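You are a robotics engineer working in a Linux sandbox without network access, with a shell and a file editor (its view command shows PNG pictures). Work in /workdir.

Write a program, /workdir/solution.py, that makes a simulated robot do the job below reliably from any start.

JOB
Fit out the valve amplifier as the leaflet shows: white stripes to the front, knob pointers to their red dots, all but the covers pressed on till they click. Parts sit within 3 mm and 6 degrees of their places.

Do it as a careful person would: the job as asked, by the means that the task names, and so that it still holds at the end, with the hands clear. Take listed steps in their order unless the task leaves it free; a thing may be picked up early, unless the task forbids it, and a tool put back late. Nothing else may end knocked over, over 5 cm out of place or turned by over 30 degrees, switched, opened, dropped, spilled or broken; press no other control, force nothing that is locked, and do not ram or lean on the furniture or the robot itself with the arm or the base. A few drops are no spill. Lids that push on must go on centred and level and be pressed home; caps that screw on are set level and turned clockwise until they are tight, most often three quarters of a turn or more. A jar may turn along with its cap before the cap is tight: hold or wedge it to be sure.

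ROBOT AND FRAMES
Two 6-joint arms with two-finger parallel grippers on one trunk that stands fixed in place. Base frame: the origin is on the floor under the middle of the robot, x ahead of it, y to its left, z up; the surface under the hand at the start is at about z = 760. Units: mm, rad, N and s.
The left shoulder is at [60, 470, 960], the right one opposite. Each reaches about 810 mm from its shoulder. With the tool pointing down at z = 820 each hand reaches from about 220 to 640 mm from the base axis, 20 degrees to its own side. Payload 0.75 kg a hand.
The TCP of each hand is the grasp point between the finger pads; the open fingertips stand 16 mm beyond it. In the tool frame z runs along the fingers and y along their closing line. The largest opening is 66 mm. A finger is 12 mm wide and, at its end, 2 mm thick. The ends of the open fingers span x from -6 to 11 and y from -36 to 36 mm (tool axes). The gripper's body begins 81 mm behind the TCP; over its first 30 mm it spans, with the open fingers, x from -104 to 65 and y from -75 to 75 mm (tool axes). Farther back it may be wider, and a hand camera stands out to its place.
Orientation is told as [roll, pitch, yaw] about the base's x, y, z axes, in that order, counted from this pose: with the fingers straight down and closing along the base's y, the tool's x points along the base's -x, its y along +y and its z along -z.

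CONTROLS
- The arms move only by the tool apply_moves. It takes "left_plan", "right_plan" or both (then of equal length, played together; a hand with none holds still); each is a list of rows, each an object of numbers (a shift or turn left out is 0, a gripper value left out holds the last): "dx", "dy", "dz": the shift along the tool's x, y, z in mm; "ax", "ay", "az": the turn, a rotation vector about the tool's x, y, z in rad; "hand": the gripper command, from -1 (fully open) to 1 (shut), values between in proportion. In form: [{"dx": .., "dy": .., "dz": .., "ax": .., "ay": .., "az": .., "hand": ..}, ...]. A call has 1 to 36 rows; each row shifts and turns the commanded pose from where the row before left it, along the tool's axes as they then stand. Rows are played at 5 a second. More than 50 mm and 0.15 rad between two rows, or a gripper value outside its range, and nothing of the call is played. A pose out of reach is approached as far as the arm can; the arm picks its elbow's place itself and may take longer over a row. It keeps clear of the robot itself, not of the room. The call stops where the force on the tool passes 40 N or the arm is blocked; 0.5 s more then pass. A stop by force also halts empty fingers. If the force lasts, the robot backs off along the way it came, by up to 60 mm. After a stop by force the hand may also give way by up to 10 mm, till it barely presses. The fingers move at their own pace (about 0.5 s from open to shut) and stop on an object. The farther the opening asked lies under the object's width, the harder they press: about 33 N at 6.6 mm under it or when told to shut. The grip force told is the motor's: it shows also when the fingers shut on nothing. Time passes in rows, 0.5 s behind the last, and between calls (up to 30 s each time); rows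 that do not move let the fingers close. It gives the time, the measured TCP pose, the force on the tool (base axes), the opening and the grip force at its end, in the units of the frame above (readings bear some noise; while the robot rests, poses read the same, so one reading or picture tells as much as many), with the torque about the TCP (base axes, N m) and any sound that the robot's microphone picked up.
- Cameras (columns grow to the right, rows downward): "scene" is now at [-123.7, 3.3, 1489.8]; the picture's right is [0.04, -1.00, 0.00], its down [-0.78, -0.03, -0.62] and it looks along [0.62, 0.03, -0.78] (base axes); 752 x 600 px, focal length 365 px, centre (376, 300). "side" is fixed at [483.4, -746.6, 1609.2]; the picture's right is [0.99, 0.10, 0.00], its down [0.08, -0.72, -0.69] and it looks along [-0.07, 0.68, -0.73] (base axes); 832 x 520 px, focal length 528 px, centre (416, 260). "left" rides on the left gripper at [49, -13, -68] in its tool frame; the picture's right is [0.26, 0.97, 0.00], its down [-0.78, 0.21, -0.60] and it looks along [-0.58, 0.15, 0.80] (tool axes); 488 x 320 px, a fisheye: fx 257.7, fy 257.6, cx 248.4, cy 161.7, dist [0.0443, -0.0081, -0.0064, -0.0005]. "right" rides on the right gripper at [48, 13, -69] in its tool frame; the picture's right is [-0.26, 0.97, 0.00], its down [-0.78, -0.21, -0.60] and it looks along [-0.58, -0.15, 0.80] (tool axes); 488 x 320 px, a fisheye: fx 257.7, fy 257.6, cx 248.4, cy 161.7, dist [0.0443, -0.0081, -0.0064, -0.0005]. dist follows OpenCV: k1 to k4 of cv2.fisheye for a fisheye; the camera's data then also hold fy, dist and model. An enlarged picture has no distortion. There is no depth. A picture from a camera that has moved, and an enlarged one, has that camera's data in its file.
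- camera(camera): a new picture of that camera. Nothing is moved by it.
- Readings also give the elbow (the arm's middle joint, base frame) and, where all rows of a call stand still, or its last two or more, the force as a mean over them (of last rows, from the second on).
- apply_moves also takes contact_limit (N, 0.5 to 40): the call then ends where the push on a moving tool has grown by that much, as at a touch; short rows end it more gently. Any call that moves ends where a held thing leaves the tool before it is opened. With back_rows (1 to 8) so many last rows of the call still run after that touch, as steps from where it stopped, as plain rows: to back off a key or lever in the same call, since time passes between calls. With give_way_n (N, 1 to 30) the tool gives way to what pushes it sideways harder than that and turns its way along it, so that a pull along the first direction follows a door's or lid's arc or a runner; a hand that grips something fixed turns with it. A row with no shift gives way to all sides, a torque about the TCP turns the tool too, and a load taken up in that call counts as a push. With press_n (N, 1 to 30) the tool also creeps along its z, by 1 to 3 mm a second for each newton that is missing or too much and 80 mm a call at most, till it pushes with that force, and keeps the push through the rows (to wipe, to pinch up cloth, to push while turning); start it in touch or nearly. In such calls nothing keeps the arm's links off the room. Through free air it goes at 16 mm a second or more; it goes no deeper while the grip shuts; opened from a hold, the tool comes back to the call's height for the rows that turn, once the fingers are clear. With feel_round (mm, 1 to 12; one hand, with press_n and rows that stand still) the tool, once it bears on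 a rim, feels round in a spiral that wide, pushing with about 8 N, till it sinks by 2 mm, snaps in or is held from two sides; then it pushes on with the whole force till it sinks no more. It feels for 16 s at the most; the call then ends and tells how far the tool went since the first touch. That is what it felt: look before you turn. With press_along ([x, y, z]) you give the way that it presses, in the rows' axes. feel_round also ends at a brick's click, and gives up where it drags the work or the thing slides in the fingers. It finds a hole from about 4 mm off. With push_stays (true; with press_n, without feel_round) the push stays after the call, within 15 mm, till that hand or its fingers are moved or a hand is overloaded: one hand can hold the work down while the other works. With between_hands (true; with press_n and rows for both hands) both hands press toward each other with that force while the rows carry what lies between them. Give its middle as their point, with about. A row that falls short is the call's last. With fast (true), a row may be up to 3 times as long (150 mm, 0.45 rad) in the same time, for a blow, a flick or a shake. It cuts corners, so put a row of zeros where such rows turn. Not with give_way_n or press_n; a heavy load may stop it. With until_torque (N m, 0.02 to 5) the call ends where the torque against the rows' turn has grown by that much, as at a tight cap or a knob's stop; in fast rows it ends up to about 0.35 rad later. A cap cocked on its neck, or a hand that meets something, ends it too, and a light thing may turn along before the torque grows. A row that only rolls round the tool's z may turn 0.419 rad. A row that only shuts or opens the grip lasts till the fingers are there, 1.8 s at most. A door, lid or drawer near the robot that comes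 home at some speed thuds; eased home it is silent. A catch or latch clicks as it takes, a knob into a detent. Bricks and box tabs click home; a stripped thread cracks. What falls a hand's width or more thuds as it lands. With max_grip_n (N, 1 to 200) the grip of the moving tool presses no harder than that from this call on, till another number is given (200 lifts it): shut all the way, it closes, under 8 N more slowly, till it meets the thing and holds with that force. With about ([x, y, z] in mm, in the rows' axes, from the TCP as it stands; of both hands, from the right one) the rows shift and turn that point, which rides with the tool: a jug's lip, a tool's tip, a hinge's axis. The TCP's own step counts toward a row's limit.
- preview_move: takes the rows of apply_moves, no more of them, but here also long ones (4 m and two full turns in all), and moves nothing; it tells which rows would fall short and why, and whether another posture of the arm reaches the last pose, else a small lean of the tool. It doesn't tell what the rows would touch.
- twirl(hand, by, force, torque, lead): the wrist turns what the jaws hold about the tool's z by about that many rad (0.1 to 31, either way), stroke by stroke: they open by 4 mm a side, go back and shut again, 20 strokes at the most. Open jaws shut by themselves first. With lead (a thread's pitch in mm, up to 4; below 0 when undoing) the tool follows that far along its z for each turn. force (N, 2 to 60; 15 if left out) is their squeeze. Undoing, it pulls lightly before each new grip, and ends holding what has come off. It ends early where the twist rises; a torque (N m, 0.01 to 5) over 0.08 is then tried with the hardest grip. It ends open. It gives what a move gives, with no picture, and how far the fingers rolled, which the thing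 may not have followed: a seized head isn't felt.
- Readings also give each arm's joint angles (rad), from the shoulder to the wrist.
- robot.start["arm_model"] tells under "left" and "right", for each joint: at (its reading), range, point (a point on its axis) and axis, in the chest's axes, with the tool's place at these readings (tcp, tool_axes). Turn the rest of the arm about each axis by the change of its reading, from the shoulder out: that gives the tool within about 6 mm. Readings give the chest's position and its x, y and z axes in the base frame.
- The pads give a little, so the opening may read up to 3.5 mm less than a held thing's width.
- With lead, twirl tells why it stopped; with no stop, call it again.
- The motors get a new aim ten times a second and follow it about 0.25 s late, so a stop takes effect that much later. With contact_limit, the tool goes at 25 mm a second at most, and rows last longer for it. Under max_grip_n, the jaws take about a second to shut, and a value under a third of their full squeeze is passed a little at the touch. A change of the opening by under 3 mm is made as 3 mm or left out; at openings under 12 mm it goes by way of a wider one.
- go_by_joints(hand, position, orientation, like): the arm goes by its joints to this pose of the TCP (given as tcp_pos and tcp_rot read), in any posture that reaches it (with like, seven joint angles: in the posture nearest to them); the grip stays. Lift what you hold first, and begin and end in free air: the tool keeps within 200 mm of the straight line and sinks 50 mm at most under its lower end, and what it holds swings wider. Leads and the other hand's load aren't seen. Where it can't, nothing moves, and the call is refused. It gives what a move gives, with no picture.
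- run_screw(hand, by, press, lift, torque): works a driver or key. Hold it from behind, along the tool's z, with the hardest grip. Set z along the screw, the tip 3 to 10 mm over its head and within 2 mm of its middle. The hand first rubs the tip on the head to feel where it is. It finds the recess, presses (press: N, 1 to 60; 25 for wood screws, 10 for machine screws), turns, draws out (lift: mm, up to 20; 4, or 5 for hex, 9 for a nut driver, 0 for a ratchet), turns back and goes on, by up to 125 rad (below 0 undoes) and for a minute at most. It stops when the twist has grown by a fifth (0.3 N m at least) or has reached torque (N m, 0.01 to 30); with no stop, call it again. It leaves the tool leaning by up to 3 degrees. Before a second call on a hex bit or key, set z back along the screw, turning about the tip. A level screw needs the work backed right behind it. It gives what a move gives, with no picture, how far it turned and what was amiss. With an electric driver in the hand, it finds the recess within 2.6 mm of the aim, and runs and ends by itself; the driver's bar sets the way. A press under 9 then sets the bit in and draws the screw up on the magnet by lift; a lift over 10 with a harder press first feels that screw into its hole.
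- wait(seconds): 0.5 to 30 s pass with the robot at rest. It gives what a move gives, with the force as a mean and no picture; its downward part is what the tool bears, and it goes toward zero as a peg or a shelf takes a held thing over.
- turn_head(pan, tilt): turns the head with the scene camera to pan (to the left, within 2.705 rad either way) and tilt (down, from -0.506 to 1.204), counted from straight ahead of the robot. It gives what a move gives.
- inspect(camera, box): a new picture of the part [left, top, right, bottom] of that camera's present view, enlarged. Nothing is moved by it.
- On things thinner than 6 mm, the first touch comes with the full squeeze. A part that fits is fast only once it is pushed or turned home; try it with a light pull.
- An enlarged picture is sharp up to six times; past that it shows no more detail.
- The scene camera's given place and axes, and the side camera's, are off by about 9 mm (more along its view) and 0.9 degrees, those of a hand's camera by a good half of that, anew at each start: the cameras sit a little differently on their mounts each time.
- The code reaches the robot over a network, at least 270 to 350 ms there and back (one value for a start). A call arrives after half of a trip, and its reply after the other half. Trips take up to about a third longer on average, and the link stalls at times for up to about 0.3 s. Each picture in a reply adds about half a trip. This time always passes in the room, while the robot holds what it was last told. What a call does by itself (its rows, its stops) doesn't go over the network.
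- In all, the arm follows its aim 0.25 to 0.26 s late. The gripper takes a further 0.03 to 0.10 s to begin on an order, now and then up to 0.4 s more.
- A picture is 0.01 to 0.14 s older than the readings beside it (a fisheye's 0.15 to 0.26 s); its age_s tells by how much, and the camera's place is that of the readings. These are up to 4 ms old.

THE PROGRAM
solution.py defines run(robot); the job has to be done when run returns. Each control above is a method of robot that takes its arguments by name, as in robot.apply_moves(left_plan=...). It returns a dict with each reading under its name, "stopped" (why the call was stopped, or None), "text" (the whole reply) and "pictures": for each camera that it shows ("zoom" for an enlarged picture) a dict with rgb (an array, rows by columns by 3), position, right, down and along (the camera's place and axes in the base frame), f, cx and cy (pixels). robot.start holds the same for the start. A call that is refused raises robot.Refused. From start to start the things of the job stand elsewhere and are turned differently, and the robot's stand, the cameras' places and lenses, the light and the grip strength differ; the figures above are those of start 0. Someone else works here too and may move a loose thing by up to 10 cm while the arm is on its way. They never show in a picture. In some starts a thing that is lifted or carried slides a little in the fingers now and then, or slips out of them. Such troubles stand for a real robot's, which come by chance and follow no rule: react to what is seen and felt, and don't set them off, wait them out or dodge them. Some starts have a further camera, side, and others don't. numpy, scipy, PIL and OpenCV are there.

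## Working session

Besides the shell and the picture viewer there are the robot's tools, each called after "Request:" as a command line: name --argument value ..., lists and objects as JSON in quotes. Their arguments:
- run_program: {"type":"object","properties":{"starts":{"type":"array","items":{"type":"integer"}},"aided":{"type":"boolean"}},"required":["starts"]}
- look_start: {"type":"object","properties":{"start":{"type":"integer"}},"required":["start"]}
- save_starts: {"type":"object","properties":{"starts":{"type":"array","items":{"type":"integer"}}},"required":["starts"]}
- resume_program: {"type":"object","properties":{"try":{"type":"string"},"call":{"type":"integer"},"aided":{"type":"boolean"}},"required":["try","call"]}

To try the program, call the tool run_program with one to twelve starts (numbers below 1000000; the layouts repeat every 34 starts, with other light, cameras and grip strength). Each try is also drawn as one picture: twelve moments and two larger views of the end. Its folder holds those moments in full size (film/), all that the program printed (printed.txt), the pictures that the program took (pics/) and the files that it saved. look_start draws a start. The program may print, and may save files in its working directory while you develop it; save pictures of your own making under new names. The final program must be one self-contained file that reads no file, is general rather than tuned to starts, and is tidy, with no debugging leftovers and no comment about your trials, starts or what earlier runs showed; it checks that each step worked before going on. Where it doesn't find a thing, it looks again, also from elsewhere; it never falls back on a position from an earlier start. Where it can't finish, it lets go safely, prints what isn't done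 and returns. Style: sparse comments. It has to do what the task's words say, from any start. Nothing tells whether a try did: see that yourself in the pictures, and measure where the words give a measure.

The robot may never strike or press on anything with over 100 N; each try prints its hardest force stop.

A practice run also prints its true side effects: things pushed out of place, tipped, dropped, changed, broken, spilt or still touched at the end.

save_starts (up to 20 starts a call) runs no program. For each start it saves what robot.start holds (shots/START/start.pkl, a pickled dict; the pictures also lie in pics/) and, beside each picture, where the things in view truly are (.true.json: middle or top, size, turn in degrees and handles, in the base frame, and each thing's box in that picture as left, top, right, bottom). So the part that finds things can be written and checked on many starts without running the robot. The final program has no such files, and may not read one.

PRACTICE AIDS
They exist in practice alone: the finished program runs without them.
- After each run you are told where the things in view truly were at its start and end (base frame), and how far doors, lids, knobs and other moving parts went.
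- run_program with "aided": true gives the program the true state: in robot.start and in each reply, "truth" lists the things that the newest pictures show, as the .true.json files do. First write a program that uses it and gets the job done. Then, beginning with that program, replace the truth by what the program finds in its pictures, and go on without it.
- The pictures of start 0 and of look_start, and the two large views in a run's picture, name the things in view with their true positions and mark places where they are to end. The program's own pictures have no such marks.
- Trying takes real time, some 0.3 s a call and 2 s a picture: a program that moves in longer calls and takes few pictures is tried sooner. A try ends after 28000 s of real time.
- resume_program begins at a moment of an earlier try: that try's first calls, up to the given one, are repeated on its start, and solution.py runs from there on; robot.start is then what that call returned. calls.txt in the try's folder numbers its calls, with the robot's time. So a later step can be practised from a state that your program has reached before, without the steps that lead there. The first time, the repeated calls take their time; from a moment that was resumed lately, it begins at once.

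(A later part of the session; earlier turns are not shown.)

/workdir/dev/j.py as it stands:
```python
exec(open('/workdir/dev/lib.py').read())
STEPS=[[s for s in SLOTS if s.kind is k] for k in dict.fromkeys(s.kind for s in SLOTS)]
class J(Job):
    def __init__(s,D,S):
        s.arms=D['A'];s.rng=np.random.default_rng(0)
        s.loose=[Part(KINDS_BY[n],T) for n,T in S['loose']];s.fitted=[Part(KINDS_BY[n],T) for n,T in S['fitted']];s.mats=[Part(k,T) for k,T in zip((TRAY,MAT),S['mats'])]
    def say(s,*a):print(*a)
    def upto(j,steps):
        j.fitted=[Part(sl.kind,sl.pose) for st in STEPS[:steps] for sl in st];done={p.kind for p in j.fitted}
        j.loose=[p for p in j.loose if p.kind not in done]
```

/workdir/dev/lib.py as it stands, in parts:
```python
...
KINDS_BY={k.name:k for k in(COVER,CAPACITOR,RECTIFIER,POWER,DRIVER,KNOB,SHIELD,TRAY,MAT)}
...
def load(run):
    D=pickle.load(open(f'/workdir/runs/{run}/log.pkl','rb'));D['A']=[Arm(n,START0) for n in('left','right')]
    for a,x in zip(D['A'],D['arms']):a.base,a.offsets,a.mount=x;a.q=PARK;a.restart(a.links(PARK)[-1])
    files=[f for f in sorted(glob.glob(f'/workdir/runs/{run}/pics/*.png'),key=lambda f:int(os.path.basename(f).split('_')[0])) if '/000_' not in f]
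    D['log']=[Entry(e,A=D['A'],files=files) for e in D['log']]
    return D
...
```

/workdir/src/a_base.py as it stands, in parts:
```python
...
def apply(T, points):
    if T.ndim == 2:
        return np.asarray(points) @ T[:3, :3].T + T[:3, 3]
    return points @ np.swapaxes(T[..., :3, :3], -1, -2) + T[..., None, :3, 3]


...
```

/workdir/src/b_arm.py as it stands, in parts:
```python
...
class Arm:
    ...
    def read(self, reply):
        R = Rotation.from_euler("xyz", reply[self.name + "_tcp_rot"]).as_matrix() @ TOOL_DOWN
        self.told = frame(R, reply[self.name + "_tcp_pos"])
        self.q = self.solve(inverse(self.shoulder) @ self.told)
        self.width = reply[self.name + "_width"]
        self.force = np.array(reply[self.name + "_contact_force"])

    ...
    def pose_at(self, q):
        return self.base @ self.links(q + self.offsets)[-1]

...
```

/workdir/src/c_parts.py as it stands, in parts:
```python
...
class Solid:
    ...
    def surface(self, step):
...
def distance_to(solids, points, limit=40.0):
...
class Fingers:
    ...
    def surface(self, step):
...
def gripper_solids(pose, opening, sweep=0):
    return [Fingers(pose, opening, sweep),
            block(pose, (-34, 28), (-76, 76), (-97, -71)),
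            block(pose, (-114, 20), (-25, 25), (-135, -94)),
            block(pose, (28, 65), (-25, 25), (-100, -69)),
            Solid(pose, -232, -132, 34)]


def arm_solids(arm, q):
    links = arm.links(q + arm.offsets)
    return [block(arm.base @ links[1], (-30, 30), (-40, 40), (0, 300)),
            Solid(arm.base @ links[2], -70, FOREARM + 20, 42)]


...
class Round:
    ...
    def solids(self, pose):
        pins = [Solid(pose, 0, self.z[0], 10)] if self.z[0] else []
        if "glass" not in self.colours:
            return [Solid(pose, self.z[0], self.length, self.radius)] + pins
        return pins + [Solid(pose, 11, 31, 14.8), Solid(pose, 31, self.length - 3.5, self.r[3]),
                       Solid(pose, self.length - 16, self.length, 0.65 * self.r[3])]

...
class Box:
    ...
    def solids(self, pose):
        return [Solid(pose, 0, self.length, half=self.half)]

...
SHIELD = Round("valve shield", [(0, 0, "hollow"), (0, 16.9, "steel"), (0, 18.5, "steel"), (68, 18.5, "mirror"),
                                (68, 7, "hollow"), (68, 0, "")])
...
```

```bash
cd /workdir && cat > /tmp/a.py <<'E'
exec(open('/workdir/dev/j.py').read())
D=load('031_start136')
for S in D['surveys'][:4]:
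    print([(n[:12],apply(T,KINDS_BY[n].length/2*Z).round(1),T[:3,2].round(2)) for n,T in S['loose'] if 'shield' in n or 'cover' in n])
S=D['surveys'][2];j=J(D,S)
sh=[p for p in j.loose if p.kind is SHIELD]
a=D['A'][1]
for s in D['servo']:
    if 400<s['t']<560:
        a=D['A'][s['arm']=='right'];T=a.pose_at(s['q'])
        pts=np.concatenate([x.surface(4) for x in gripper_solids(T,66)+arm_solids(a,s['q'])])
        print(round(s['t']),s['arm'],s['q'].round(2),T[:3,3].round(0),T[:3,2].round(2),[round(distance_to(p.solids(),pts,300.).min()) for p in sh],s['F'])
for x in D['still'][:40]:
    if 'shield' in x[0]:print(x[0],apply(x[1],34*Z),apply(x[2],34*Z),x[3],x[4],D['log'][x[5]-1]['t'])
E
python3 /tmp/a.py; sed -n 215,262p runs/031_start136/calls.txt | tr '\n' ';'
```

```text
[('transformer ', array([  87.4, -219.9,   32.1]), array([-0.,  0.,  1.])), ('transformer ', array([  91.8, -329.9,   32. ]), array([-0.,  0.,  1.])), ('valve shield', array([  -8.6, -393.3,   27.1]), array([ 0.99, -0.14,  0.  ])), ('valve shield', array([ -18.9, -244.7,   28.1]), array([-0.86, -0.52, -0.01]))]
[('transformer ', array([  87.4, -219.9,   32.1]), array([-0.,  0.,  1.])), ('transformer ', array([  91.8, -329.9,   32. ]), array([-0.,  0.,  1.])), ('valve shield', array([  -8.6, -393.3,   27.1]), array([ 0.99, -0.14,  0.  ])), ('valve shield', array([ -18.9, -244.7,   28.1]), array([-0.86, -0.52, -0.01]))]
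[('transformer ', array([  87.4, -219.9,   32.1]), array([-0.,  0.,  1.])), ('transformer ', array([  91.8, -329.9,   32. ]), array([-0.,  0.,  1.])), ('valve shield', array([  -8.6, -393.3,   27.1]), array([ 0.99, -0.14,  0.  ])), ('valve shield', array([ -18.9, -244.7,   28.1]), array([-0.86, -0.52, -0.01]))]
[('transformer ', array([  91.8, -329.9,   32. ]), array([-0.,  0.,  1.])), ('valve shield', array([ -18.9, -244.7,   28.1]), array([-0.86, -0.52, -0.01]))]
402 left [ 1.84 -0.01  2.38 -0.64  1.55 -0.17] [-247.  225.  173.] [ 0.68  0.44 -0.58] [300, 300] [ 0.  -1.6  1.8]
409 left [ 0.81  0.47  1.36 -0.1   1.76  1.18] [-37. 125. 187.] [-0.28  0.35 -0.89] [300, 300] [-6.   5.9 -1.4]
414 left [0.26 0.04 1.91 0.41 1.26 1.44] [ -7. 232. 209.] [-0.16 -0.41 -0.9 ] [300, 300] [ 8.2 -1.4  0.5]
418 left [ 0.72  0.75  0.82 -0.22  1.69  1.95] [101.  88. 184.] [-0.01  0.21 -0.98] [300, 300] [-9.8  8.3 -1.9]
423 left [ 0.25  0.45  1.25 -0.04  1.29  2.85] [177. 277. 206.] [ 0.12 -0.04 -0.99] [300, 300] [ 9.2 -2.4  1.3]
430 left [-0.1  -0.45  1.9   0.    1.55 -0.  ] [-74. 416. 336.] [ 0.12 -0.04 -0.99] [300, 300] [5.6 0.2 3.6]
439 right [-0.06  0.21  1.71  0.3   1.27 -2.71] [  75. -516.  184.] [-0.    0.24 -0.97] [167, 282] [-4.9 -0.2 -0.1]
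444 right [ 0.12 -0.2   2.2   0.21  1.05 -1.5 ] [ -38. -478.  184.] [ 0.1   0.15 -0.98] [146, 236] [6.1 1.  0.6]
448 right [ 0.48 -0.16  2.08  0.06  1.48 -0.66] [-112. -423.  208.] [-0.22 -0.09 -0.97] [154, 224] [-4.1 -2.8 -2.1]
453 right [ 1.63 -0.05  2.26 -0.66  0.95  0.64] [-247. -228.  152.] [ 0.51  0.15 -0.85] [244, 191] [-0.7  0.9  3.2]
461 right [0.51 0.58 1.05 0.22 1.34 1.86] [ 135. -237.  207.] [ 0.08  0.25 -0.97] [219, 166] [1.1 0.2 1.6]
464 right [ 0.71  0.75  0.97 -0.34  1.68  2.08] [  99. -268.  157.] [ 0.09 -0.42 -0.9 ] [150, 113] [-8.8 -9.1 -1.1]
469 right [0.18 0.72 0.94 0.34 1.8  2.33] [ 138. -393.  175.] [-0.33  0.23 -0.92] [153, 206] [ 3.1 -0.1  2.6]
474 right [ 1.18  0.49  1.26 -0.28  1.3   2.68] [-80. -88. 193.] [ 0.33  0.   -0.94] [300, 203] [ 3.5  9.9 -0.6]
481 right [-0.11 -0.45  1.89  0.    1.56 -0.  ] [ -75. -575.  337.] [ 0.16 -0.05 -0.99] [300, 300] [4.4 0.1 1.6]
510 right [ 0.88  0.48  1.87 -1.24  0.62 -1.27] [  70. -220.   87.] [ 0.71  0.04 -0.7 ] [108, 36] [-0.9 -1.1  1.8]
514 right [ 0.88  0.5   1.87 -1.24  0.61 -1.24] [  68. -221.   77.] [ 0.7   0.03 -0.71] [102, 31] [-1.8 -2.5  3.1]
524 right [ 0.88  0.51  1.87 -1.25  0.61 -1.23] [  68. -221.   73.] [ 0.7   0.03 -0.71] [99, 29] [ 2.8  1.7 -5.2]
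537 right [ 0.83  0.29  1.57 -0.01  0.92  2.72] [  15. -170.  197.] [ 0.28  0.25 -0.93] [220, 146] [-0.5  0.1 -5.1]
545 left [0.71 0.6  1.28 1.01 0.96 1.32] [ 39. -89. 216.] [-0.16 -0.82 -0.55] [300, 201] [-5.3  5.   0.6]
550 left [0.74 0.66 1.25 1.05 0.92 1.3 ] [  36. -110.  195.] [-0.16 -0.83 -0.54] [296, 171] [-5.6  5.9  0.4]
555 left [0.78 0.73 1.18 1.05 0.89 1.33] [  31. -133.  179.] [-0.16 -0.83 -0.54] [268, 145] [ 5.3 -6.1 -0.9]
valve shield [  -8.61 -393.3    27.11] [  -7.64 -393.48   27.12] 0.007505667920879925 149 606.0
valve shield [ -18.92 -244.71   28.14] [ -17.07 -246.78   28.15] 0.7188985816138103 156 606.0
valve shield [ -18.92 -244.71   28.14] [ -17.08 -246.78   28.15] 0.7497904985874413 156 809.2
valve shield [ -18.92 -244.71   28.14] [ -17.09 -246.78   28.15] 0.756172346293925 156 1024.5
215 448.4 s camera;216 451.8 s apply_moves;217 453.1 s wait;218 453.5 s camera;219 459.4 s apply_moves;220 460.6 s wait;221 460.9 s camera;222 463.2 s apply_moves;223 464.5 s wait;224 464.8 s camera;225 468.0 s apply_moves;226 469.3 s wait;227 469.6 s camera;228 473.0 s apply_moves;229 474.3 s wait;230 474.6 s camera;231 479.8 s apply_moves;232 481.1 s wait;233 501.5 s apply_moves;234 502.8 s wait;235 509.2 s apply_moves;236 510.5 s wait;237 510.8 s inspect;238 511.3 s inspect;239 512.9 s apply_moves;240 514.2 s wait;241 516.5 s apply_moves;242 517.8 s wait;243 519.5 s apply_moves;244 520.8 s wait;245 523.0 s apply_moves;246 524.4 s wait;247 524.7 s inspect;248 525.1 s inspect;249 533.5 s apply_moves;250 535.5 s apply_moves;251 536.8 s wait;252 537.8 s apply_moves;253 539.1 s wait;254 543.6 s apply_moves;255 544.8 s wait;256 545.1 s inspect;257 545.6 s inspect;258 546.0 s inspect;259 548.1 s apply_moves;260 549.5 s wait;261 551.5 s apply_moves;262 552.8 s wait;
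```

```bash
cd /workdir && grep -v "  press\|settled" runs/031_start14/notes.txt | awk -F'[[|]' '$2>2270 && $2<3200' | grep -v "probe [2-9]\|probe 1[0-9]" | cut -c1-170 | head -90;  grep -v "  press\|settled" runs/031_start14/notes.txt | awk -F'[[|]' '$2>200 && $2<440' | cut -c1-170
```

```text
[2277|190] fit 85 [-0.1 -0.3 -0.1 -1.1 -0.8 0. ] 0.67 75 mark 121 0.85 0.0 0.45
[2277|191] PLAN amplifier knob [ -63.1 -108.4 239.1] lying True right 34.1 h10/t61 h11/t165 h10/t60
[2296|191] fit 86 [-0.9 -0.1 -1.1 0.7 -0.3 0. ] 0.72 96 mark 0 0.00 0.01 1.21
[2304|191] meet [ 1. 0.1 0.7 -0.1 0.1 -0.3]
[2307|191] widths 25.6 25.6
[2318|191] fit 87 [-1. 0.2 -0. -0.5 -0.3 0. ] 0.79 67 mark 0 0.00 0.06
[2318|192] PLAN amplifier knob [ -48.7 -126.7 204. ] lying True left 26.3 h12/t165 h10/t60
[2331|192] fit 88 [ 0.6 -0.3 1.7 0.5 -0.9 0. ] 0.67 110 mark 1 0.01 0.02 1.14
[2339|192] meet [ 0.2 -0.4 0.1 0. 0.3 0.1]
[2341|192] widths 25.6 25.6
[2355|193] fit 89 [ 0.3 0.5 -0.4 -0.4 0.9 0. ] 0.75 99 mark 0 0.00 0.07 1.14
[2355|193] PLAN amplifier knob [ -45.3 -124. 200.9] lying True right 14.27 h11/t61
[2368|194] fit 90 [-0.9 -0. -0. -0.3 0.8 0. ] 0.69 38 mark 0 0.00 0.07
[2382|194] probe 0 [ 0.8 2.3 -0.7 0.9 -0.8 -0.2] [-3.1 -9.3 3.6]
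[2385|194] fit 91 [-0.4 0. 0. -0.1 0.1 0. ] 0.71 38 mark 0 0.00 0.05
[2394|194] probe 1 [-0.1 2.1 -0.7 0.6 -0.3 0.2] [-1.5 -2.3 2.6]
[2397|194] fit 92 [-0. 0. 0. -0. 0. 0.] 0.67 38 mark 0 0.00 0.01
[2485|195] fit 93 [-0.3 -0. 0.1 0.1 -0.3 0. ] 0.7 38 mark 0 0.00 0.02
[2585|195] SETBACK amplifier knob it would not go in
[2585|196] PLAN amplifier knob [-65.4 -1.9 82.6] up True right 16.4 h10/t61
[2590|196] fit 94 [ 0.2 0.1 -0.1 0.3 -1.2 -0. ] 0.67 39 mark 0 0.00 0.02
[2607|196] probe 0 [ 0.7 2.6 -0.4 1.1 -0.7 0.1] [-1.6 -5.1 3.4]
[2610|196] fit 95 [ 0. 0. 0.1 0.1 -0.6 -0. ] 0.71 39 mark 0 0.00 0.02
[2624|196] probe 1 [-0.3 1. -1.2 0.7 -0.1 0.1] [ -7. -15.3 6.4]
[2627|196] fit 96 [-0.2 -0. 0.1 -0.1 0.4 0. ] 0.71 39 mark 0 0.00 0.01
[2710|196] fit 97 [-0.2 -0. 0.1 -0.2 0.8 0. ] 0.72 38 mark 0 0.00 0.03
[2806|197] SETBACK amplifier knob it would not go in
[2806|198] PLAN amplifier knob [-65.6 -3. 79.7] up True right 16.89 h10/t61
[2810|198] fit 98 [-0.3 -0.1 0.3 -0.8 2.2 0. ] 0.63 38 mark 0 0.00 0.06
[2822|198] probe 0 [ 0.8 0.7 -0.7 0.8 -0.2 -0.3] [-5. -9.5 3.8]
[2825|198] fit 99 [-0.3 -0.1 -0.1 -0.4 1. 0. ] 0.72 38 mark 0 0.00 0.01
[2834|198] probe 1 [ 0.7 1.9 -0.6 1. -0.6 0.1] [-2.6 -7.9 2.9]
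[2837|198] fit 100 [-0.1 -0. -0. -0.2 0.5 0. ] 0.68 38 mark 0 0.00 0.01
[2933|198] fit 101 [-0.1 -0. 0. -0.4 1.6 0. ] 0.73 38 mark 0 0.00 0.01
[3048|199] SETBACK amplifier knob it would not go in
[3048|199] ASIDE amplifier knob [ -88.8 -210.6 21.8] 0
[3057|199] fit 102 [ 0.9 0.1 -0.1 1.5 -3.7 -0. ] 0.76 86 mark 0 0.00 0.05 1.98
[3066|199] down [-1.8 -0.3 -0.9 0. 0.3 0.3] [-2.7 -1.7 3.5]
[3109|201] fit 103 [ 0.6 0.1 14.3 -311.7 -0. -12.6] 0.74 300 mark 171 0.01 1.12 0.61 0.69 0.69 0.83
[3109|201] study 0.5 False 0.0
[3121|203] fit 104 [ 0.2 -0.3 0.7 1.3 -1.4 -0.1] 0.83 92 mark -5 0.77 0.0 0.63
[3128|203] pick pick [-0.9 0.7 0.9 0.1 -0.4 -0.1] [-0.6 -0.1 1.6]
[3131|203] width 25.6
[3134|203] fit 105 [ 0.5 -0.4 -0.7 0.2 0.2 -0. ] 0.81 39 mark -3 0.95 0.04
[3134|205] ASIDE amplifier knob [ -88.8 -210.6 21.8] 0
[3139|205] fit 106 [ 0.1 -0. -0.1 0.4 -0.1 -0. ] 0.83 39 mark 1 0.87 0.0
[3153|205] down [-1. -0.5 -1.1 -0.1 0.8 0.3] [1.4 1.9 2. ]
[3194|207] fit 107 [ 0.3 2.3 -0.8 4. -4.3 -0.1] 0.76 317 mark -2 0.74 1.17 0.47 0.87 1.06 0.25
[3194|207] study 0.45 True 0.0
[212|59] SURVEY missing min 0.36 mats [ -1.4 280. 0. ] [ 8. -289. 1.1]
[212|59] PLAN transformer cover [ 97.3 -232.1 31.9] up True right 9.97 h36/t45 h34/t30
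[251|59] fit 0 [-1.5 0.7 1.4 -0.5 -0.4 -0.4] 0.83 122 0.02 1.04
[258|59] pick pick [ 1.1 -1.3 1.5 0.6 0.2 -0.4] [-3.9 -2.7 2.1]
[263|59] width 53.1
[267|59] fit 1 [ 0. 0.5 -0.4 -0.8 -0.1 -0.1] 0.82 115 0.07 0.73
[267|60] PLAN transformer cover [ 95.2 -232. 60.3] up True right 8.08 h36/t45 h34/t30
[270|60] TEXT appl stopped in row 7 (right hand): the held thing left the tool; the commanded pose is now the measured one
[272|60] SETBACK transformer cover the arm was stopped on its way
[278|60] STILL? valve shield [ 103. -401. 26.1] 0.05 152 1.12
[388|82] SURVEY missing valve shield min 0.36 mats [ -1.4 280. 0.1] [ 8.5 -288.9 1.1]
[388|82] PLAN transformer cover [ 94. -323.5 31.8] up True right 9.15 h33/t60 h34/t15
[417|82] fit 2 [-1.1 1.3 1. -0.4 0.5 0. ] 0.86 114 0.01 1.23
[424|82] pick pick [-2.2 1.4 0.8 -0.2 -0.2 0.4] [-4.8 -3.3 2.8]
[430|82] width 53.1
[433|82] fit 3 [-0.5 0.7 -0.2 0.4 1.1 -0.3] 0.93 139 0.08 1.05
[433|82] PLAN transformer cover [ 91.8 -321.2 60.8] up True right 7.69 h33/t61 h34/t15
```

```bash
cd /workdir && cat src/d_vision.py
```

```text
# ---------------------------------------------------------------- measuring a part

Fit = namedtuple("Fit", "pose share count by_view")
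RAY_STEPS = 1.5 * 1.2 ** np.arange(34)


def in_sight(view, points, solids):
    """Which points the camera sees past these solids and the robot."""
    eye = view.pose[:3, 3]
    steps = RAY_STEPS[RAY_STEPS < norm(eye - points).min(initial=999) - 25]
    rays = points[:, None] + unit(eye - points)[:, None] * steps[:, None]
    free = distance_to(solids + view.robot, rays, 8.0) > 0.3 + 0.012 * steps
    return free.all(1) & view.inside(view.project(points), 3)


def edge_peaks(view, uv, normals, scale, reach):
    """The places (mm) and strengths of the best few edges across each point."""
    steps = np.arange(-reach, reach + 1e-6, np.clip(0.6 / np.median(scale), reach / 45, reach / 3))
    tensor = lookup(view.edges, uv[:, None] + (normals * scale[:, None])[:, None] * steps[:, None])
    nx, ny = normals.T[..., None]
    size = np.sqrt(tensor[..., 2]) + 1e-6
    response = (tensor[..., 0] * (nx * nx - ny * ny) + tensor[..., 1] * 2 * nx * ny) / size
    a, b, c = response[:, :-2], response[:, 1:-1], response[:, 2:]
    agreement = np.clip(b / size[:, 1:-1], 0, 1)
    strength = (b > a) * (b >= c) * agreement ** 3 * b * b / (b * b + 0.03 ** 2)
    place = steps[1:-1] + (steps[1] - steps[0]) * np.clip((a - c) / 2 / np.minimum(a - 2 * b + c, -1e-9), -1, 1)
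    best = np.argsort(-strength, 1)[:, :4]
    return np.take_along_axis(place, best, 1), np.take_along_axis(strength, best, 1)


def edge_evidence(kind, pose, view, solids, axes, reach):
    points, ways = kind.outline(apply(inverse(pose), view.pose[:3, 3]))
    points, ways = apply(pose, points), ways @ pose[:3, :3].T
    seen = in_sight(view, points, solids)
    if seen.sum() < 8:
        return None
    points, ways = points[seen], ways[seen]
    across = unit(np.cross(ways, view.pose[:3, 3] - points))
    uv = view.project(points)
    normals = unit(view.project(points + 0.1 * ways) - uv)[:, ::-1] * [1, -1]
    scale = ((view.project(points + 0.1 * across) - uv) * normals).sum(1) * 10
    place, strength = edge_peaks(view, uv, normals * np.sign(scale)[:, None], abs(scale), reach)
    R = axes[:3, :3]
    effect = np.c_[across @ R, np.cross(points - axes[:3, 3], across) @ R / 100]
    return effect, across @ view.pose[:3, :2], place, strength, np.hypot(0.35, 0.6 / scale)


def fit_edges(kind, pose, views, solids, axes, spread):
    """Moves a part until its outline meets the edges in the views.

    spread tells how far it is expected to be off, along and about the given axes.
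    The result holds the pose, the share of the outline that was found, how many of its
    points were in sight, and the pose as each view has it.
    """
    rng = np.random.default_rng(0)
    spread = np.r_[spread, np.repeat([view.slack for view in views], 2)]
    start, x = inverse(axes) @ pose, np.zeros(len(spread))
    wide = 2 * spread[:3].max() + 3
    for reach, tries in ((wide, 48), (min(wide, 5), 12), (2.5, 1)):
        found = [(i, e) for i, view in enumerate(views) if (e := edge_evidence(kind, pose, view, solids, axes, reach))]
        if not found:
            return Fit(pose, 0.0, 0, {})
        effect = np.concatenate([np.c_[e[0], np.kron(np.eye(len(views))[i], e[1])] for i, e in found])
        place, strength, noise = (np.concatenate([e[k] for _, e in found]) for k in (2, 3, 4))
        place = (place + (effect[:, :6] @ x[:6])[:, None]).astype(np.float32)
        guesses = x + rng.normal(size=(tries, len(x))) * spread * np.linspace(0, 1.3 * reach / wide, tries)[:, None]
        for blur in (0.22 * reach, 0.15 * reach, 0.1 * reach, 0.06 * reach, 0.03 * reach, 0, 0):
            variance = (noise ** 2 + blur ** 2).astype(np.float32)[:, None]
            pull = strength * np.exp(-(place - (guesses @ effect.T).astype(np.float32)[..., None]) ** 2 / 2 / variance)
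            weight = 0.25 * pull / variance
            normal = (effect.T * weight.sum(2)[:, None]) @ effect + np.diag(spread ** -2.0)
            guesses = np.linalg.solve(normal, ((weight * place).sum(2) @ effect)[..., None])[..., 0]
        support = pull.max(2).sum(1)
        best = np.argmax(support - 2 * ((guesses / spread) ** 2).sum(1))
        x = guesses[best]
        pose = axes @ nudge(x) @ start
    by_view = {views[i]: shift(*views[i].pose[:3, :2] @ x[6 + 2 * i:8 + 2 * i]) @ pose for i, _ in found}
    return Fit(pose, support[best] / len(noise), len(noise), by_view)


def mark_contrast(kind, fit, solids):
    """For each degree about the part's axis: how much it looks like the stripe or pointer, and how well it shows."""
    angles = np.radians(np.arange(360))
    out, sideways = circle(angles), circle(angles + PI / 2)
    if kind is KNOB:
        line, normals, width, sign = out[:, None] * np.arange(6, 12.0)[:, None] + 16.8 * Z, 0 * out + Z, 2.0, -1
    else:
        line, normals, width, sign = out[:, None] * 15.1 + np.arange(14, 25, 2)[:, None] * Z, out, 3.0, 1
    across = width * np.array([-0.85, -0.3, 0, 0.3, 0.85])
    strip = line[:, :, None] + sideways[:, None, None] * across[:, None]
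    total, weights = np.zeros(360), np.zeros(360)
    for view, pose in fit.by_view.items():
        eye = apply(inverse(pose), view.pose[:3, 3])
        to_eye = unit(eye - line[:, 3])
        seen = in_sight(view, apply(pose, line[::3].reshape(-1, 3)), solids).reshape(120, -1).repeat(3, 0)
        seen &= ((to_eye * normals).sum(1) > 0.12)[:, None]
        light = np.log(view.sample(view.rgb, apply(pose, strip))[..., 1:].mean(-1).clip(0) + 20) * sign
        contrast = (light[..., 1:4].mean(-1) - light[..., [0, 4]].max(-1)).clip(-0.1, 1)
        pixels = width * view.focal[0] / norm(eye) * norm(np.cross(sideways, to_eye))
        weight = (seen.sum(1) >= 4) * (abs((sideways * to_eye).sum(1)) < 0.85) * np.clip(pixels - 1.5, 0, 8) ** 2
        total += weight * (contrast * seen).sum(1) / np.maximum(seen.sum(1), 1)
        weights += weight
    return total / (weights + 0.5), weights


def end_for_end(kind, pose):
    return pose @ shift(z=kind.length) @ turn(0, PI)


def shield_end(view, face, solids):
    """From 1 where this end of a shield shows its vent hole, to -1 where it shows its thin rim."""
    out = circle(np.arange(24) * PI / 12)
    radii = np.array([[4.5, 5, 5.5], [8.5, 9, 9.5], [12.5, 13, 13.5], [17.5, 17.7, 17.9]])
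    seen = in_sight(view, apply(face, 9 * out), solids)
    if seen.sum() <= 16:
        return 0
    light = np.log(view.sample(view.rgb, apply(face, out[seen, None, None] * radii[..., None])) + 20.0).mean(2)
    steps = np.diff(light @ [[1 / 3, -3], [1 / 3, 0], [1 / 3, 3]], axis=1)
    vent, rim = norm(np.median(steps[:, ::2] - steps[:, 1:2], 0)) * [1, 0.5]
    return (vent - rim) / (vent + rim + 0.1)


def cover_end(view, face, solids):
    """1 where this end of a cover is plain, -1 where it shows a light rim round a darker inside."""
    side = np.array([[u, v, 0] for v in range(-18, 19, 6) for u in (20, 21, 22, 24.7, 25.3, 25.9)])
    points = apply(face @ turn(2, np.arange(4) * PI / 2), side).reshape(-1, 6, 3)
    seen = in_sight(view, points[:, 2], solids)
    if seen.sum() < 14:
        return 0
    light = np.log(view.sample(view.rgb, points[seen])[..., 0] + 20.0)
    return np.sign(0.04 - np.percentile(light[:, 3:].max(1) - light[:, :3].max(1), 35))


def closed_end_evidence(kind, fit, solids):
    """Above zero if the closed end of a shield or cover is where the fit has it."""
    detail, judge = (7, shield_end) if kind is SHIELD else (2.5, cover_end)
    total = 0
    for view, pose in fit.by_view.items():
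        for sign, end in ((1, pose), (-1, end_for_end(kind, pose))):
            face = end @ shift(z=kind.length)
            eye = apply(inverse(face), view.pose[:3, 3])
            pixels = detail * view.focal[0] / norm(eye) * unit(eye)[2]
            if pixels > 2:
                total += sign * min(pixels - 2, 6) * judge(view, face, solids)
    return total


def adopt_fit(part, fit, solids):
    """Gives the part the fitted pose, with x toward its mark. Tells whether the mark was seen."""
    part.pose = fit.pose
    if part.kind in (COVER, SHIELD):
        part.closed_end = min(part.closed_end, 6) + closed_end_evidence(part.kind, fit, solids)
        if part.closed_end < 0:
            part.pose, part.closed_end = end_for_end(part.kind, fit.pose), -part.closed_end
        return True
    score, weights = mark_contrast(part.kind, fit, solids)
    peak = score.argmax()
    if score[peak] > {DRIVER: 0.2, RECTIFIER: 0.24, KNOB: 0.2}.get(part.kind, 0.3):
        near = np.arange(-7, 8)
        mass = (score[(peak + near) % 360] - score[peak] / 3).clip(0)
        part.pose = fit.pose @ turn(2, np.radians(peak + mass @ near / mass.sum()))
        part.keyed = True
        return True
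    if part.keyed and np.roll(weights, 25)[:51].min() > 8:
        part.forget_mark()
    if part.kind is KNOB and (weights > 8).all():
        part.pose = end_for_end(KNOB, fit.pose)
        part.forget_mark()
    elif not part.keyed:
        part.unseen = (part.unseen if (part.unseen & (weights < 4)).any() else True) & (weights < 4)
        hiding = ndimage.gaussian_filter1d(part.unseen * 1.0, 30, mode="wrap").argmax()
        part.pose, part.unseen = fit.pose @ turn(2, np.radians(hiding)), np.roll(part.unseen, -hiding)
    return False
```

```bash
cd /workdir && awk -F'[[|]' '$2>2355 && $2<2590' runs/031_start14/notes.txt | cut -c1-170 | head -60; cat > /tmp/a.py <<'E'
exec(open('/workdir/dev/j.py').read())
D=load('031_start14')
for s in D['servo']:
    if 2355<s['t']<2420:
        a=D['A'][s['arm']=='right'];T=a.pose_at(s['q'])
        print(round(s['t']),s['arm'],s['q'].round(2),T[:3,3].round(1),T[:3,2].round(2),T[:3,1].round(2),s['werr'],s['F'])
E
python3 /tmp/a.py; cat src/b_arm.py
```

```text
[2368|194] fit 90 [-0.9 -0. -0. -0.3 0.8 0. ] 0.69 38 mark 0 0.00 0.07
[2379|194] settled 3 [-0.5 -0. -1.5]
[2382|194] probe 0 [ 0.8 2.3 -0.7 0.9 -0.8 -0.2] [-3.1 -9.3 3.6]
[2385|194] fit 91 [-0.4 0. 0. -0.1 0.1 0. ] 0.71 38 mark 0 0.00 0.05
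[2391|194] settled 1 [-0.5 0.2 -0.4]
[2394|194] probe 1 [-0.1 2.1 -0.7 0.6 -0.3 0.2] [-1.5 -2.3 2.6]
[2397|194] fit 92 [-0. 0. 0. -0. 0. 0.] 0.67 38 mark 0 0.00 0.01
[2406|194] settled 2 [0.3 0.4 0. ]
[2409|194] probe 2 [ 1.5 1.9 -0.3 0.7 -0.5 0.3] [-2.7 -5.7 4.1]
[2424|194] settled 3 [ 0.2 0.7 -0.5]
[2427|194] probe 3 [ 1. 3.6 -0.4 0.6 -0.7 0.7] [-3.1 -7.2 4.2]
[2438|194] settled 2 [-0.7 -0. -0.2]
[2441|194] probe 4 [-0.4 1.6 -2.5 0.6 -0.1 -0.9] [ -8.8 -20.1 5.6]
[2447|194] settled 0 [-0.2 0.3 -0.6]
[2450|194] probe 5 [-0.9 1.3 -1.1 1. -0.3 -0.2] [-0.7 -3. 2.9]
[2460|194] settled 2 [ 0.1 -0.2 0. ]
[2464|194] probe 6 [-1. 0.3 -0.9 1.1 -0.2 0.2] [-3.1 -7.2 3.5]
[2479|194] settled 3 [0. 0.7 0.9]
[2482|194] probe 7 [ 1.3 -0.5 -0.5 1. -0.4 -0. ] [-3.2 -9.5 4.3]
[2485|195] fit 93 [-0.3 -0. 0.1 0.1 -0.3 0. ] 0.7 38 mark 0 0.00 0.02
[2499|195] settled 3 [0.9 1.8 3. ]
[2502|195] probe 8 [ 4.1 0.6 -0.4 0.8 -0.8 -0.2] [0.6 4.3 4.2]
[2510|195] settled 1 [-0.4 -0.1 -0.8]
[2513|195] probe 9 [ 2.4 3.5 -0.4 0.5 -0.8 0.3] [-3.1 -5.5 4.4]
[2521|195] settled 1 [ 0.1 -0.6 -0.6]
[2524|195] probe 10 [ 0.8 4.2 -0.4 0.8 -0.5 -0.1] [-3.2 -7.5 4. ]
[2534|195] settled 2 [ 0.2 0.4 -0.8]
[2538|195] probe 11 [-1.7 5. -0.4 1.2 -0.5 0.4] [ -3.4 -10.2 4.9]
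[2543|195] settled 0 [-0.1 0.3 2. ]
[2546|195] probe 12 [-2.5 0.7 -2.5 0.9 -0.3 -0.4] [ -3.8 -12.9 3.8]
[2555|195] settled 1 [-0. -0.2 -0.6]
[2558|195] probe 13 [-2. -0.8 -2.1 0.4 0.2 0.4] [ -4.3 -12.1 3.4]
[2566|195] settled 1 [ 0.2 0.4 -0.7]
[2569|195] probe 14 [ 1.1 -1.7 -0.3 0.8 -0.6 -0.3] [-2.7 -8.2 4. ]
[2579|195] settled 2 [ 0.1 -0.1 0.6]
[2582|195] probe 15 [ 2.5 -0.6 -0.1 0.9 -0.7 -0.1] [0.4 0.4 3.7]
[2585|195] SETBACK amplifier knob it would not go in
[2585|196] PLAN amplifier knob [-65.4 -1.9 82.6] up True right 16.4 h10/t61
2355 left [-0.11 -0.46  1.9   0.    1.55 -0.  ] [-176.4  369.7  338.5] [ 0.18  0.01 -0.98] [-0.08  1.   -0.  ] [-1.2   0.36  0.96] [5.7 0.4 3.1]
2368 right [ 1.23  1.1   0.79 -1.14  0.97  1.54] [-75.2  -2.3  90.8] [ 0.84  0.23 -0.49] [-0.26  0.97  0.  ] [-1.22  0.26 -1.76] [-2.9 -5.6  2.5]
2372 right [ 1.23  1.12  0.78 -1.16  0.96  1.56] [-72.7  -2.5  82.2] [ 0.85  0.23 -0.48] [-0.26  0.97  0.  ] [ 0.55  0.11 -0.34] [ -4.7 -12.9   2.6]
2374 right [ 1.23  1.13  0.78 -1.17  0.97  1.58] [-74.2  -2.2  78.3] [ 0.85  0.23 -0.48] [-0.25  0.97  0.  ] [-0.94  0.4  -1.2 ] [ -4.7 -12.8   2.9]
2377 right [ 1.23  1.13  0.78 -1.17  0.97  1.57] [-74.   -2.5  78. ] [ 0.85  0.22 -0.48] [-0.26  0.97  0.  ] [-0.71  0.11 -1.49] [ 1.6  4.5 -3.3]
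2379 right [ 1.23  1.13  0.78 -1.17  0.97  1.57] [-73.8  -2.6  78. ] [ 0.85  0.22 -0.48] [-0.26  0.97  0.  ] [-0.51  0.01 -1.49] [ 1.4  6.1 -4. ]
2385 right [ 1.23  1.1   0.79 -1.16  0.97  1.55] [-74.1  -2.8  89. ] [ 0.85  0.23 -0.48] [-0.26  0.97 -0.  ] [-0.82 -0.2  -1.49] [ 5.  14.4 -4.5]
2389 right [ 1.23  1.12  0.78 -1.17  0.96  1.57] [-73.1  -2.   83.4] [ 0.85  0.23 -0.48] [-0.26  0.97  0.  ] [-0.26  0.64  0.94] [ -2.8 -10.1   2.7]
2391 right [ 1.23  1.13  0.78 -1.17  0.97  1.57] [-73.4  -2.4  79. ] [ 0.85  0.23 -0.48] [-0.26  0.97  0.  ] [-0.54  0.25 -0.42] [ -4.1 -10.2   2.5]
2397 right [ 1.23  1.11  0.78 -1.15  0.97  1.55] [-73.3  -2.2  88.5] [ 0.85  0.23 -0.48] [-0.26  0.97  0.  ] [-0.42  0.44 -1.97] [ 4.5 14.7 -3.9]
2401 right [ 1.23  1.12  0.78 -1.17  0.96  1.57] [-71.7  -2.2  83.9] [ 0.85  0.23 -0.48] [-0.26  0.97  0.  ] [-0.36  0.48  1.51] [ -4.7 -10.4   2.8]
2403 right [ 1.23  1.13  0.76 -1.16  0.97  1.56] [-70.6  -2.   80.2] [ 0.85  0.22 -0.48] [-0.25  0.97  0.  ] [0.73 0.68 0.74] [-1.7 -3.6  2. ]
2406 right [ 1.23  1.13  0.77 -1.16  0.96  1.57] [-71.   -2.3  79.4] [ 0.85  0.22 -0.48] [-0.25  0.97  0.01] [0.31 0.38 0.03] [ 5.2 12.7 -4.8]
2412 right [ 1.23  1.12  0.79 -1.15  0.97  1.54] [-72.6  -5.4  81.5] [ 0.84  0.21 -0.49] [-0.25  0.97 -0.01] [-1.29 -2.69 -8.97] [ 0.7  0.7 -4.6]
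2414 right [ 1.23  1.12  0.76 -1.16  0.96  1.56] [-71.5   0.8  89.7] [ 0.85  0.23 -0.47] [-0.26  0.97  0.02] [0.56 2.14 7.31] [ -4.2 -13.5   3.1]
2417 right [ 1.23  1.14  0.76 -1.15  0.97  1.55] [-72.3  -2.   78.7] [ 0.85  0.22 -0.48] [-0.25  0.97 -0.  ] [-0.26 -0.63 -0.74] [ -3.3 -10.9   2.9]
2419 right [ 1.23  1.14  0.76 -1.16  0.96  1.56] [-72.7  -0.7  78.6] [ 0.84  0.23 -0.48] [-0.26  0.97  0.01] [-0.58  0.65 -0.83] [ 1.7  5.9 -3.8]
# ---------------------------------------------------------------- the arms

UPPER_ARM = shift(59.55, 0, 300)
FOREARM = 300.0
WRIST_TO_TCP = 199.7
JOINT_LOW = np.array([-2.9, -1.6, 0.48, -2.9, 0.25, -2.95])
JOINT_HIGH = np.array([2.9, 1.17, 2.75, 2.9, 2.1, 2.95])
TOOL_DOWN = np.diag([-1.0, 1, -1])
FULL_OPENING = 66.0
ROLLS = np.array([True, False, False, True, False, True])
# Link, weight (N) and centre of mass.
WEIGHTS = ((1, 7.8, (42, 0, 210)), (2, 7.2, (0, 0, 190)), (4, 1.1, (0, 0, 45)), (5, 5.9, (-25, 0, 110)))
# By joint, in mrad or mrad per N m.
DROOP = np.array([0, 3.7, -1, 0, 0, 0])
SAG = np.array([5, 2.8, 2.3, 11, 5, 14])
FRICTION = np.array([3.2, 9.3, 5, 3.6, 4.1, 4.3])
LOAD_FRICTION = np.array([0, 1.55, 1.05, 0, 0, 0])
CREEP = np.array([0.6, 0.4, 1, 1, 1, 1]) / 1000
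JITTER = np.array([0.7, 0.7, 0.7, 0.25, 0.25, 0.25])


class Arm:
    """Kinematics of one arm. Joint angles are those that the motors read."""

    def __init__(self, name, start):
        self.name = name
        self.side = 1 if name == "left" else -1
        chest = frame(np.array(start["chest axes"]).T, start["chest position"])
        self.shoulder = chest @ shift(*start["arm_model"][name]["point"][1])
        self.base = self.shoulder
        self.offsets = np.zeros(6)
        self.read(start)
        self.lens = View(start["pictures"][name])
        self.mount = inverse(self.told) @ self.lens.told
        self.heading = np.zeros(6)
        self.restart(self.links(self.q)[-1])
        self.part = self.hold = None

    def read(self, reply):
        R = Rotation.from_euler("xyz", reply[self.name + "_tcp_rot"]).as_matrix() @ TOOL_DOWN
        self.told = frame(R, reply[self.name + "_tcp_pos"])
        self.q = self.solve(inverse(self.shoulder) @ self.told)
        self.width = reply[self.name + "_width"]
        self.force = np.array(reply[self.name + "_contact_force"])

    def links(self, q):
        """The frames of the six joints and of the tool, from the shoulder."""
        s = -self.side
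        waist = turn(2, s * q[..., 0])
        upper = waist @ turn(1, q[..., 1])
        elbow = upper @ UPPER_ARM @ turn(1, q[..., 2])
        forearm = elbow @ shift(z=FOREARM) @ turn(2, s * q[..., 3])
        wrist = forearm @ turn(1, q[..., 4])
        roll = wrist @ turn(2, s * q[..., 5])
        return waist, upper, elbow, forearm, wrist, roll, roll @ shift(z=WRIST_TO_TCP)

    def solve(self, T):
        s = -self.side
        wrist = T[..., :3, 3] - WRIST_TO_TCP * T[..., :3, 2]
        upper, crank = norm(UPPER_ARM[:3, 3]), np.arctan2(UPPER_ARM[0, 3], UPPER_ARM[2, 3])
        waist = np.arctan2(wrist[..., 1], wrist[..., 0])
        bend = np.arccos(np.clip((norm(wrist) ** 2 - upper ** 2 - FOREARM ** 2) / (2 * upper * FOREARM), -1, 0.975))
        lean = (np.arctan2(norm(wrist[..., :2]), wrist[..., 2])
                - np.arctan2(FOREARM * np.sin(bend), upper + FOREARM * np.cos(bend)))
        M = turn(1, -lean - bend) @ turn(2, -waist) @ T
        return np.stack([s * waist, lean - crank, bend + crank, s * np.arctan2(M[..., 1, 2], M[..., 0, 2]),
                         np.arccos(np.clip(M[..., 2, 2], -1, 1)), s * np.arctan2(M[..., 2, 1], -M[..., 2, 0])], -1)

    def pose_at(self, q):
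        return self.base @ self.links(q + self.offsets)[-1]

    def joints_for(self, pose):
        return self.solve(inverse(self.base) @ pose) - self.offsets

    @property
    def pose(self):
        return self.pose_at(self.q)

    def jacobian(self, q, point):
        """How each joint moves a point (given from the shoulder) and turns the tool, as a nudge per rad."""
        links = np.array(self.links(q)[:6])
        axes = np.where(ROLLS[:, None], -self.side * links[:, :3, 2], links[:, :3, 1])
        return np.c_[np.cross(axes, point - links[:, :3, 3]), 100 * axes].T

    def lag(self, q, load=0):
        """How far weight, friction and a further load (N m) leave the joints from their aims."""
        links = self.links(q + 0.001 * np.eye(7, 6))
        energy = sum(weight * links[k][:, 2] @ [*centre, 1] for k, weight, centre in WEIGHTS)
        load = load + energy[6] - energy[:6]
        return (DROOP + SAG * load - self.heading * (FRICTION + LOAD_FRICTION * abs(load))) / 1000

    def restart(self, command):
        """The robot has set its commanded pose anew, to about this one."""
        spread = self.jacobian(self.q, np.zeros(3)) * 0.004
        self.command, self.doubt = command, spread @ spread.T

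    def track_command(self):
        """A Kalman update of the commanded pose from where a free move has ended."""
        moving = abs(self.heading) == 1
        effect = np.linalg.inv(self.jacobian(self.q, np.zeros(3)))[moving]
        jitter = (np.linalg.inv(self.jacobian(self.q, self.command[:3, 3])) * JITTER)[moving]
        surprise = (self.q - self.aim - self.lag(self.q))[moving]
        if norm((self.jacobian(self.q, self.command[:3, 3])[:3, moving] @ surprise)) > 4:
            self.restart(self.command)
        weight = np.linalg.inv(effect @ self.doubt @ effect.T + jitter @ jitter.T + 1e-6 * np.eye(len(surprise)))
        gain = self.doubt @ effect.T @ weight
        self.command = nudge(gain @ surprise) @ self.command
        self.doubt = self.doubt - gain @ effect @ self.doubt + np.diag(0.03 * JITTER) ** 2

    def load_from(self, q, point, force):
        """The joint torques from a force on this point of the tool."""
        return force @ self.base[:3, :3] @ self.jacobian(q, apply(self.links(q)[-1], point))[:3] / 1000

    @property
    def aim(self):
        return self.solve(self.command)

    def rows(self, aims):
        """Turns joint aims into rows of apply_moves, rounded as the robot rounds them."""
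        rows = []
        for aim in aims:
            parts = 2
            while parts > 1:
                way = nudge_of(inverse(self.command) @ self.links(aim)[-1])
                parts = int(max(norm(way[:3]) / 49, norm(way[3:]) / 14.7)) + 1
                step = (way / parts).round(1)
                self.command = self.command @ nudge(step)
                rows.append(dict(zip(("dx", "dy", "dz", "ax", "ay", "az"), (step / [1, 1, 1, 100, 100, 100]).tolist())))
        return rows

    def aims_along(self, path):
        aims = []
        for q, step in zip(path, np.diff(np.r_[[self.q], path], axis=0)):
            self.heading = np.clip(step / CREEP, -1, 1) if step.any() else self.heading
            aims.append(q - self.lag(q))
        return aims


def joint_margin(q):
    return np.minimum(q - JOINT_LOW, JOINT_HIGH - q).min(-1)


def calibrate(arm, sightings, base, mount):
    """Fits the arm's base, joint offsets and camera mount to its sightings of the chassis."""
    spread = np.r_[30, 30, 2, 0.6, 0.6, 5, 2, 2, 8, 5, 8, 5, 5, 6, 1, 1, 1]
    joints = np.array([s[0] for s in sightings])

    def adopt(x):
        arm.base = base @ nudge(x[:6])
        arm.offsets = np.r_[0, x[6:11]] / 100
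        arm.mount = mount @ nudge(x[11:])

    def misfit(x):
        adopt(x)
        cameras = inverse(arm.pose_at(joints) @ arm.mount)
        errors = [(view.pixel(apply(camera, points)) - pixels).ravel() * 7 / np.sqrt(len(points))
                  for camera, (_, view, points, pixels) in zip(cameras, sightings)]
        return np.concatenate(errors + [x / spread])

    fit = least_squares(misfit, np.zeros(len(spread)), loss="soft_l1")
    adopt(fit.x)
    return np.sqrt(2 * fit.cost / len(sightings))
```

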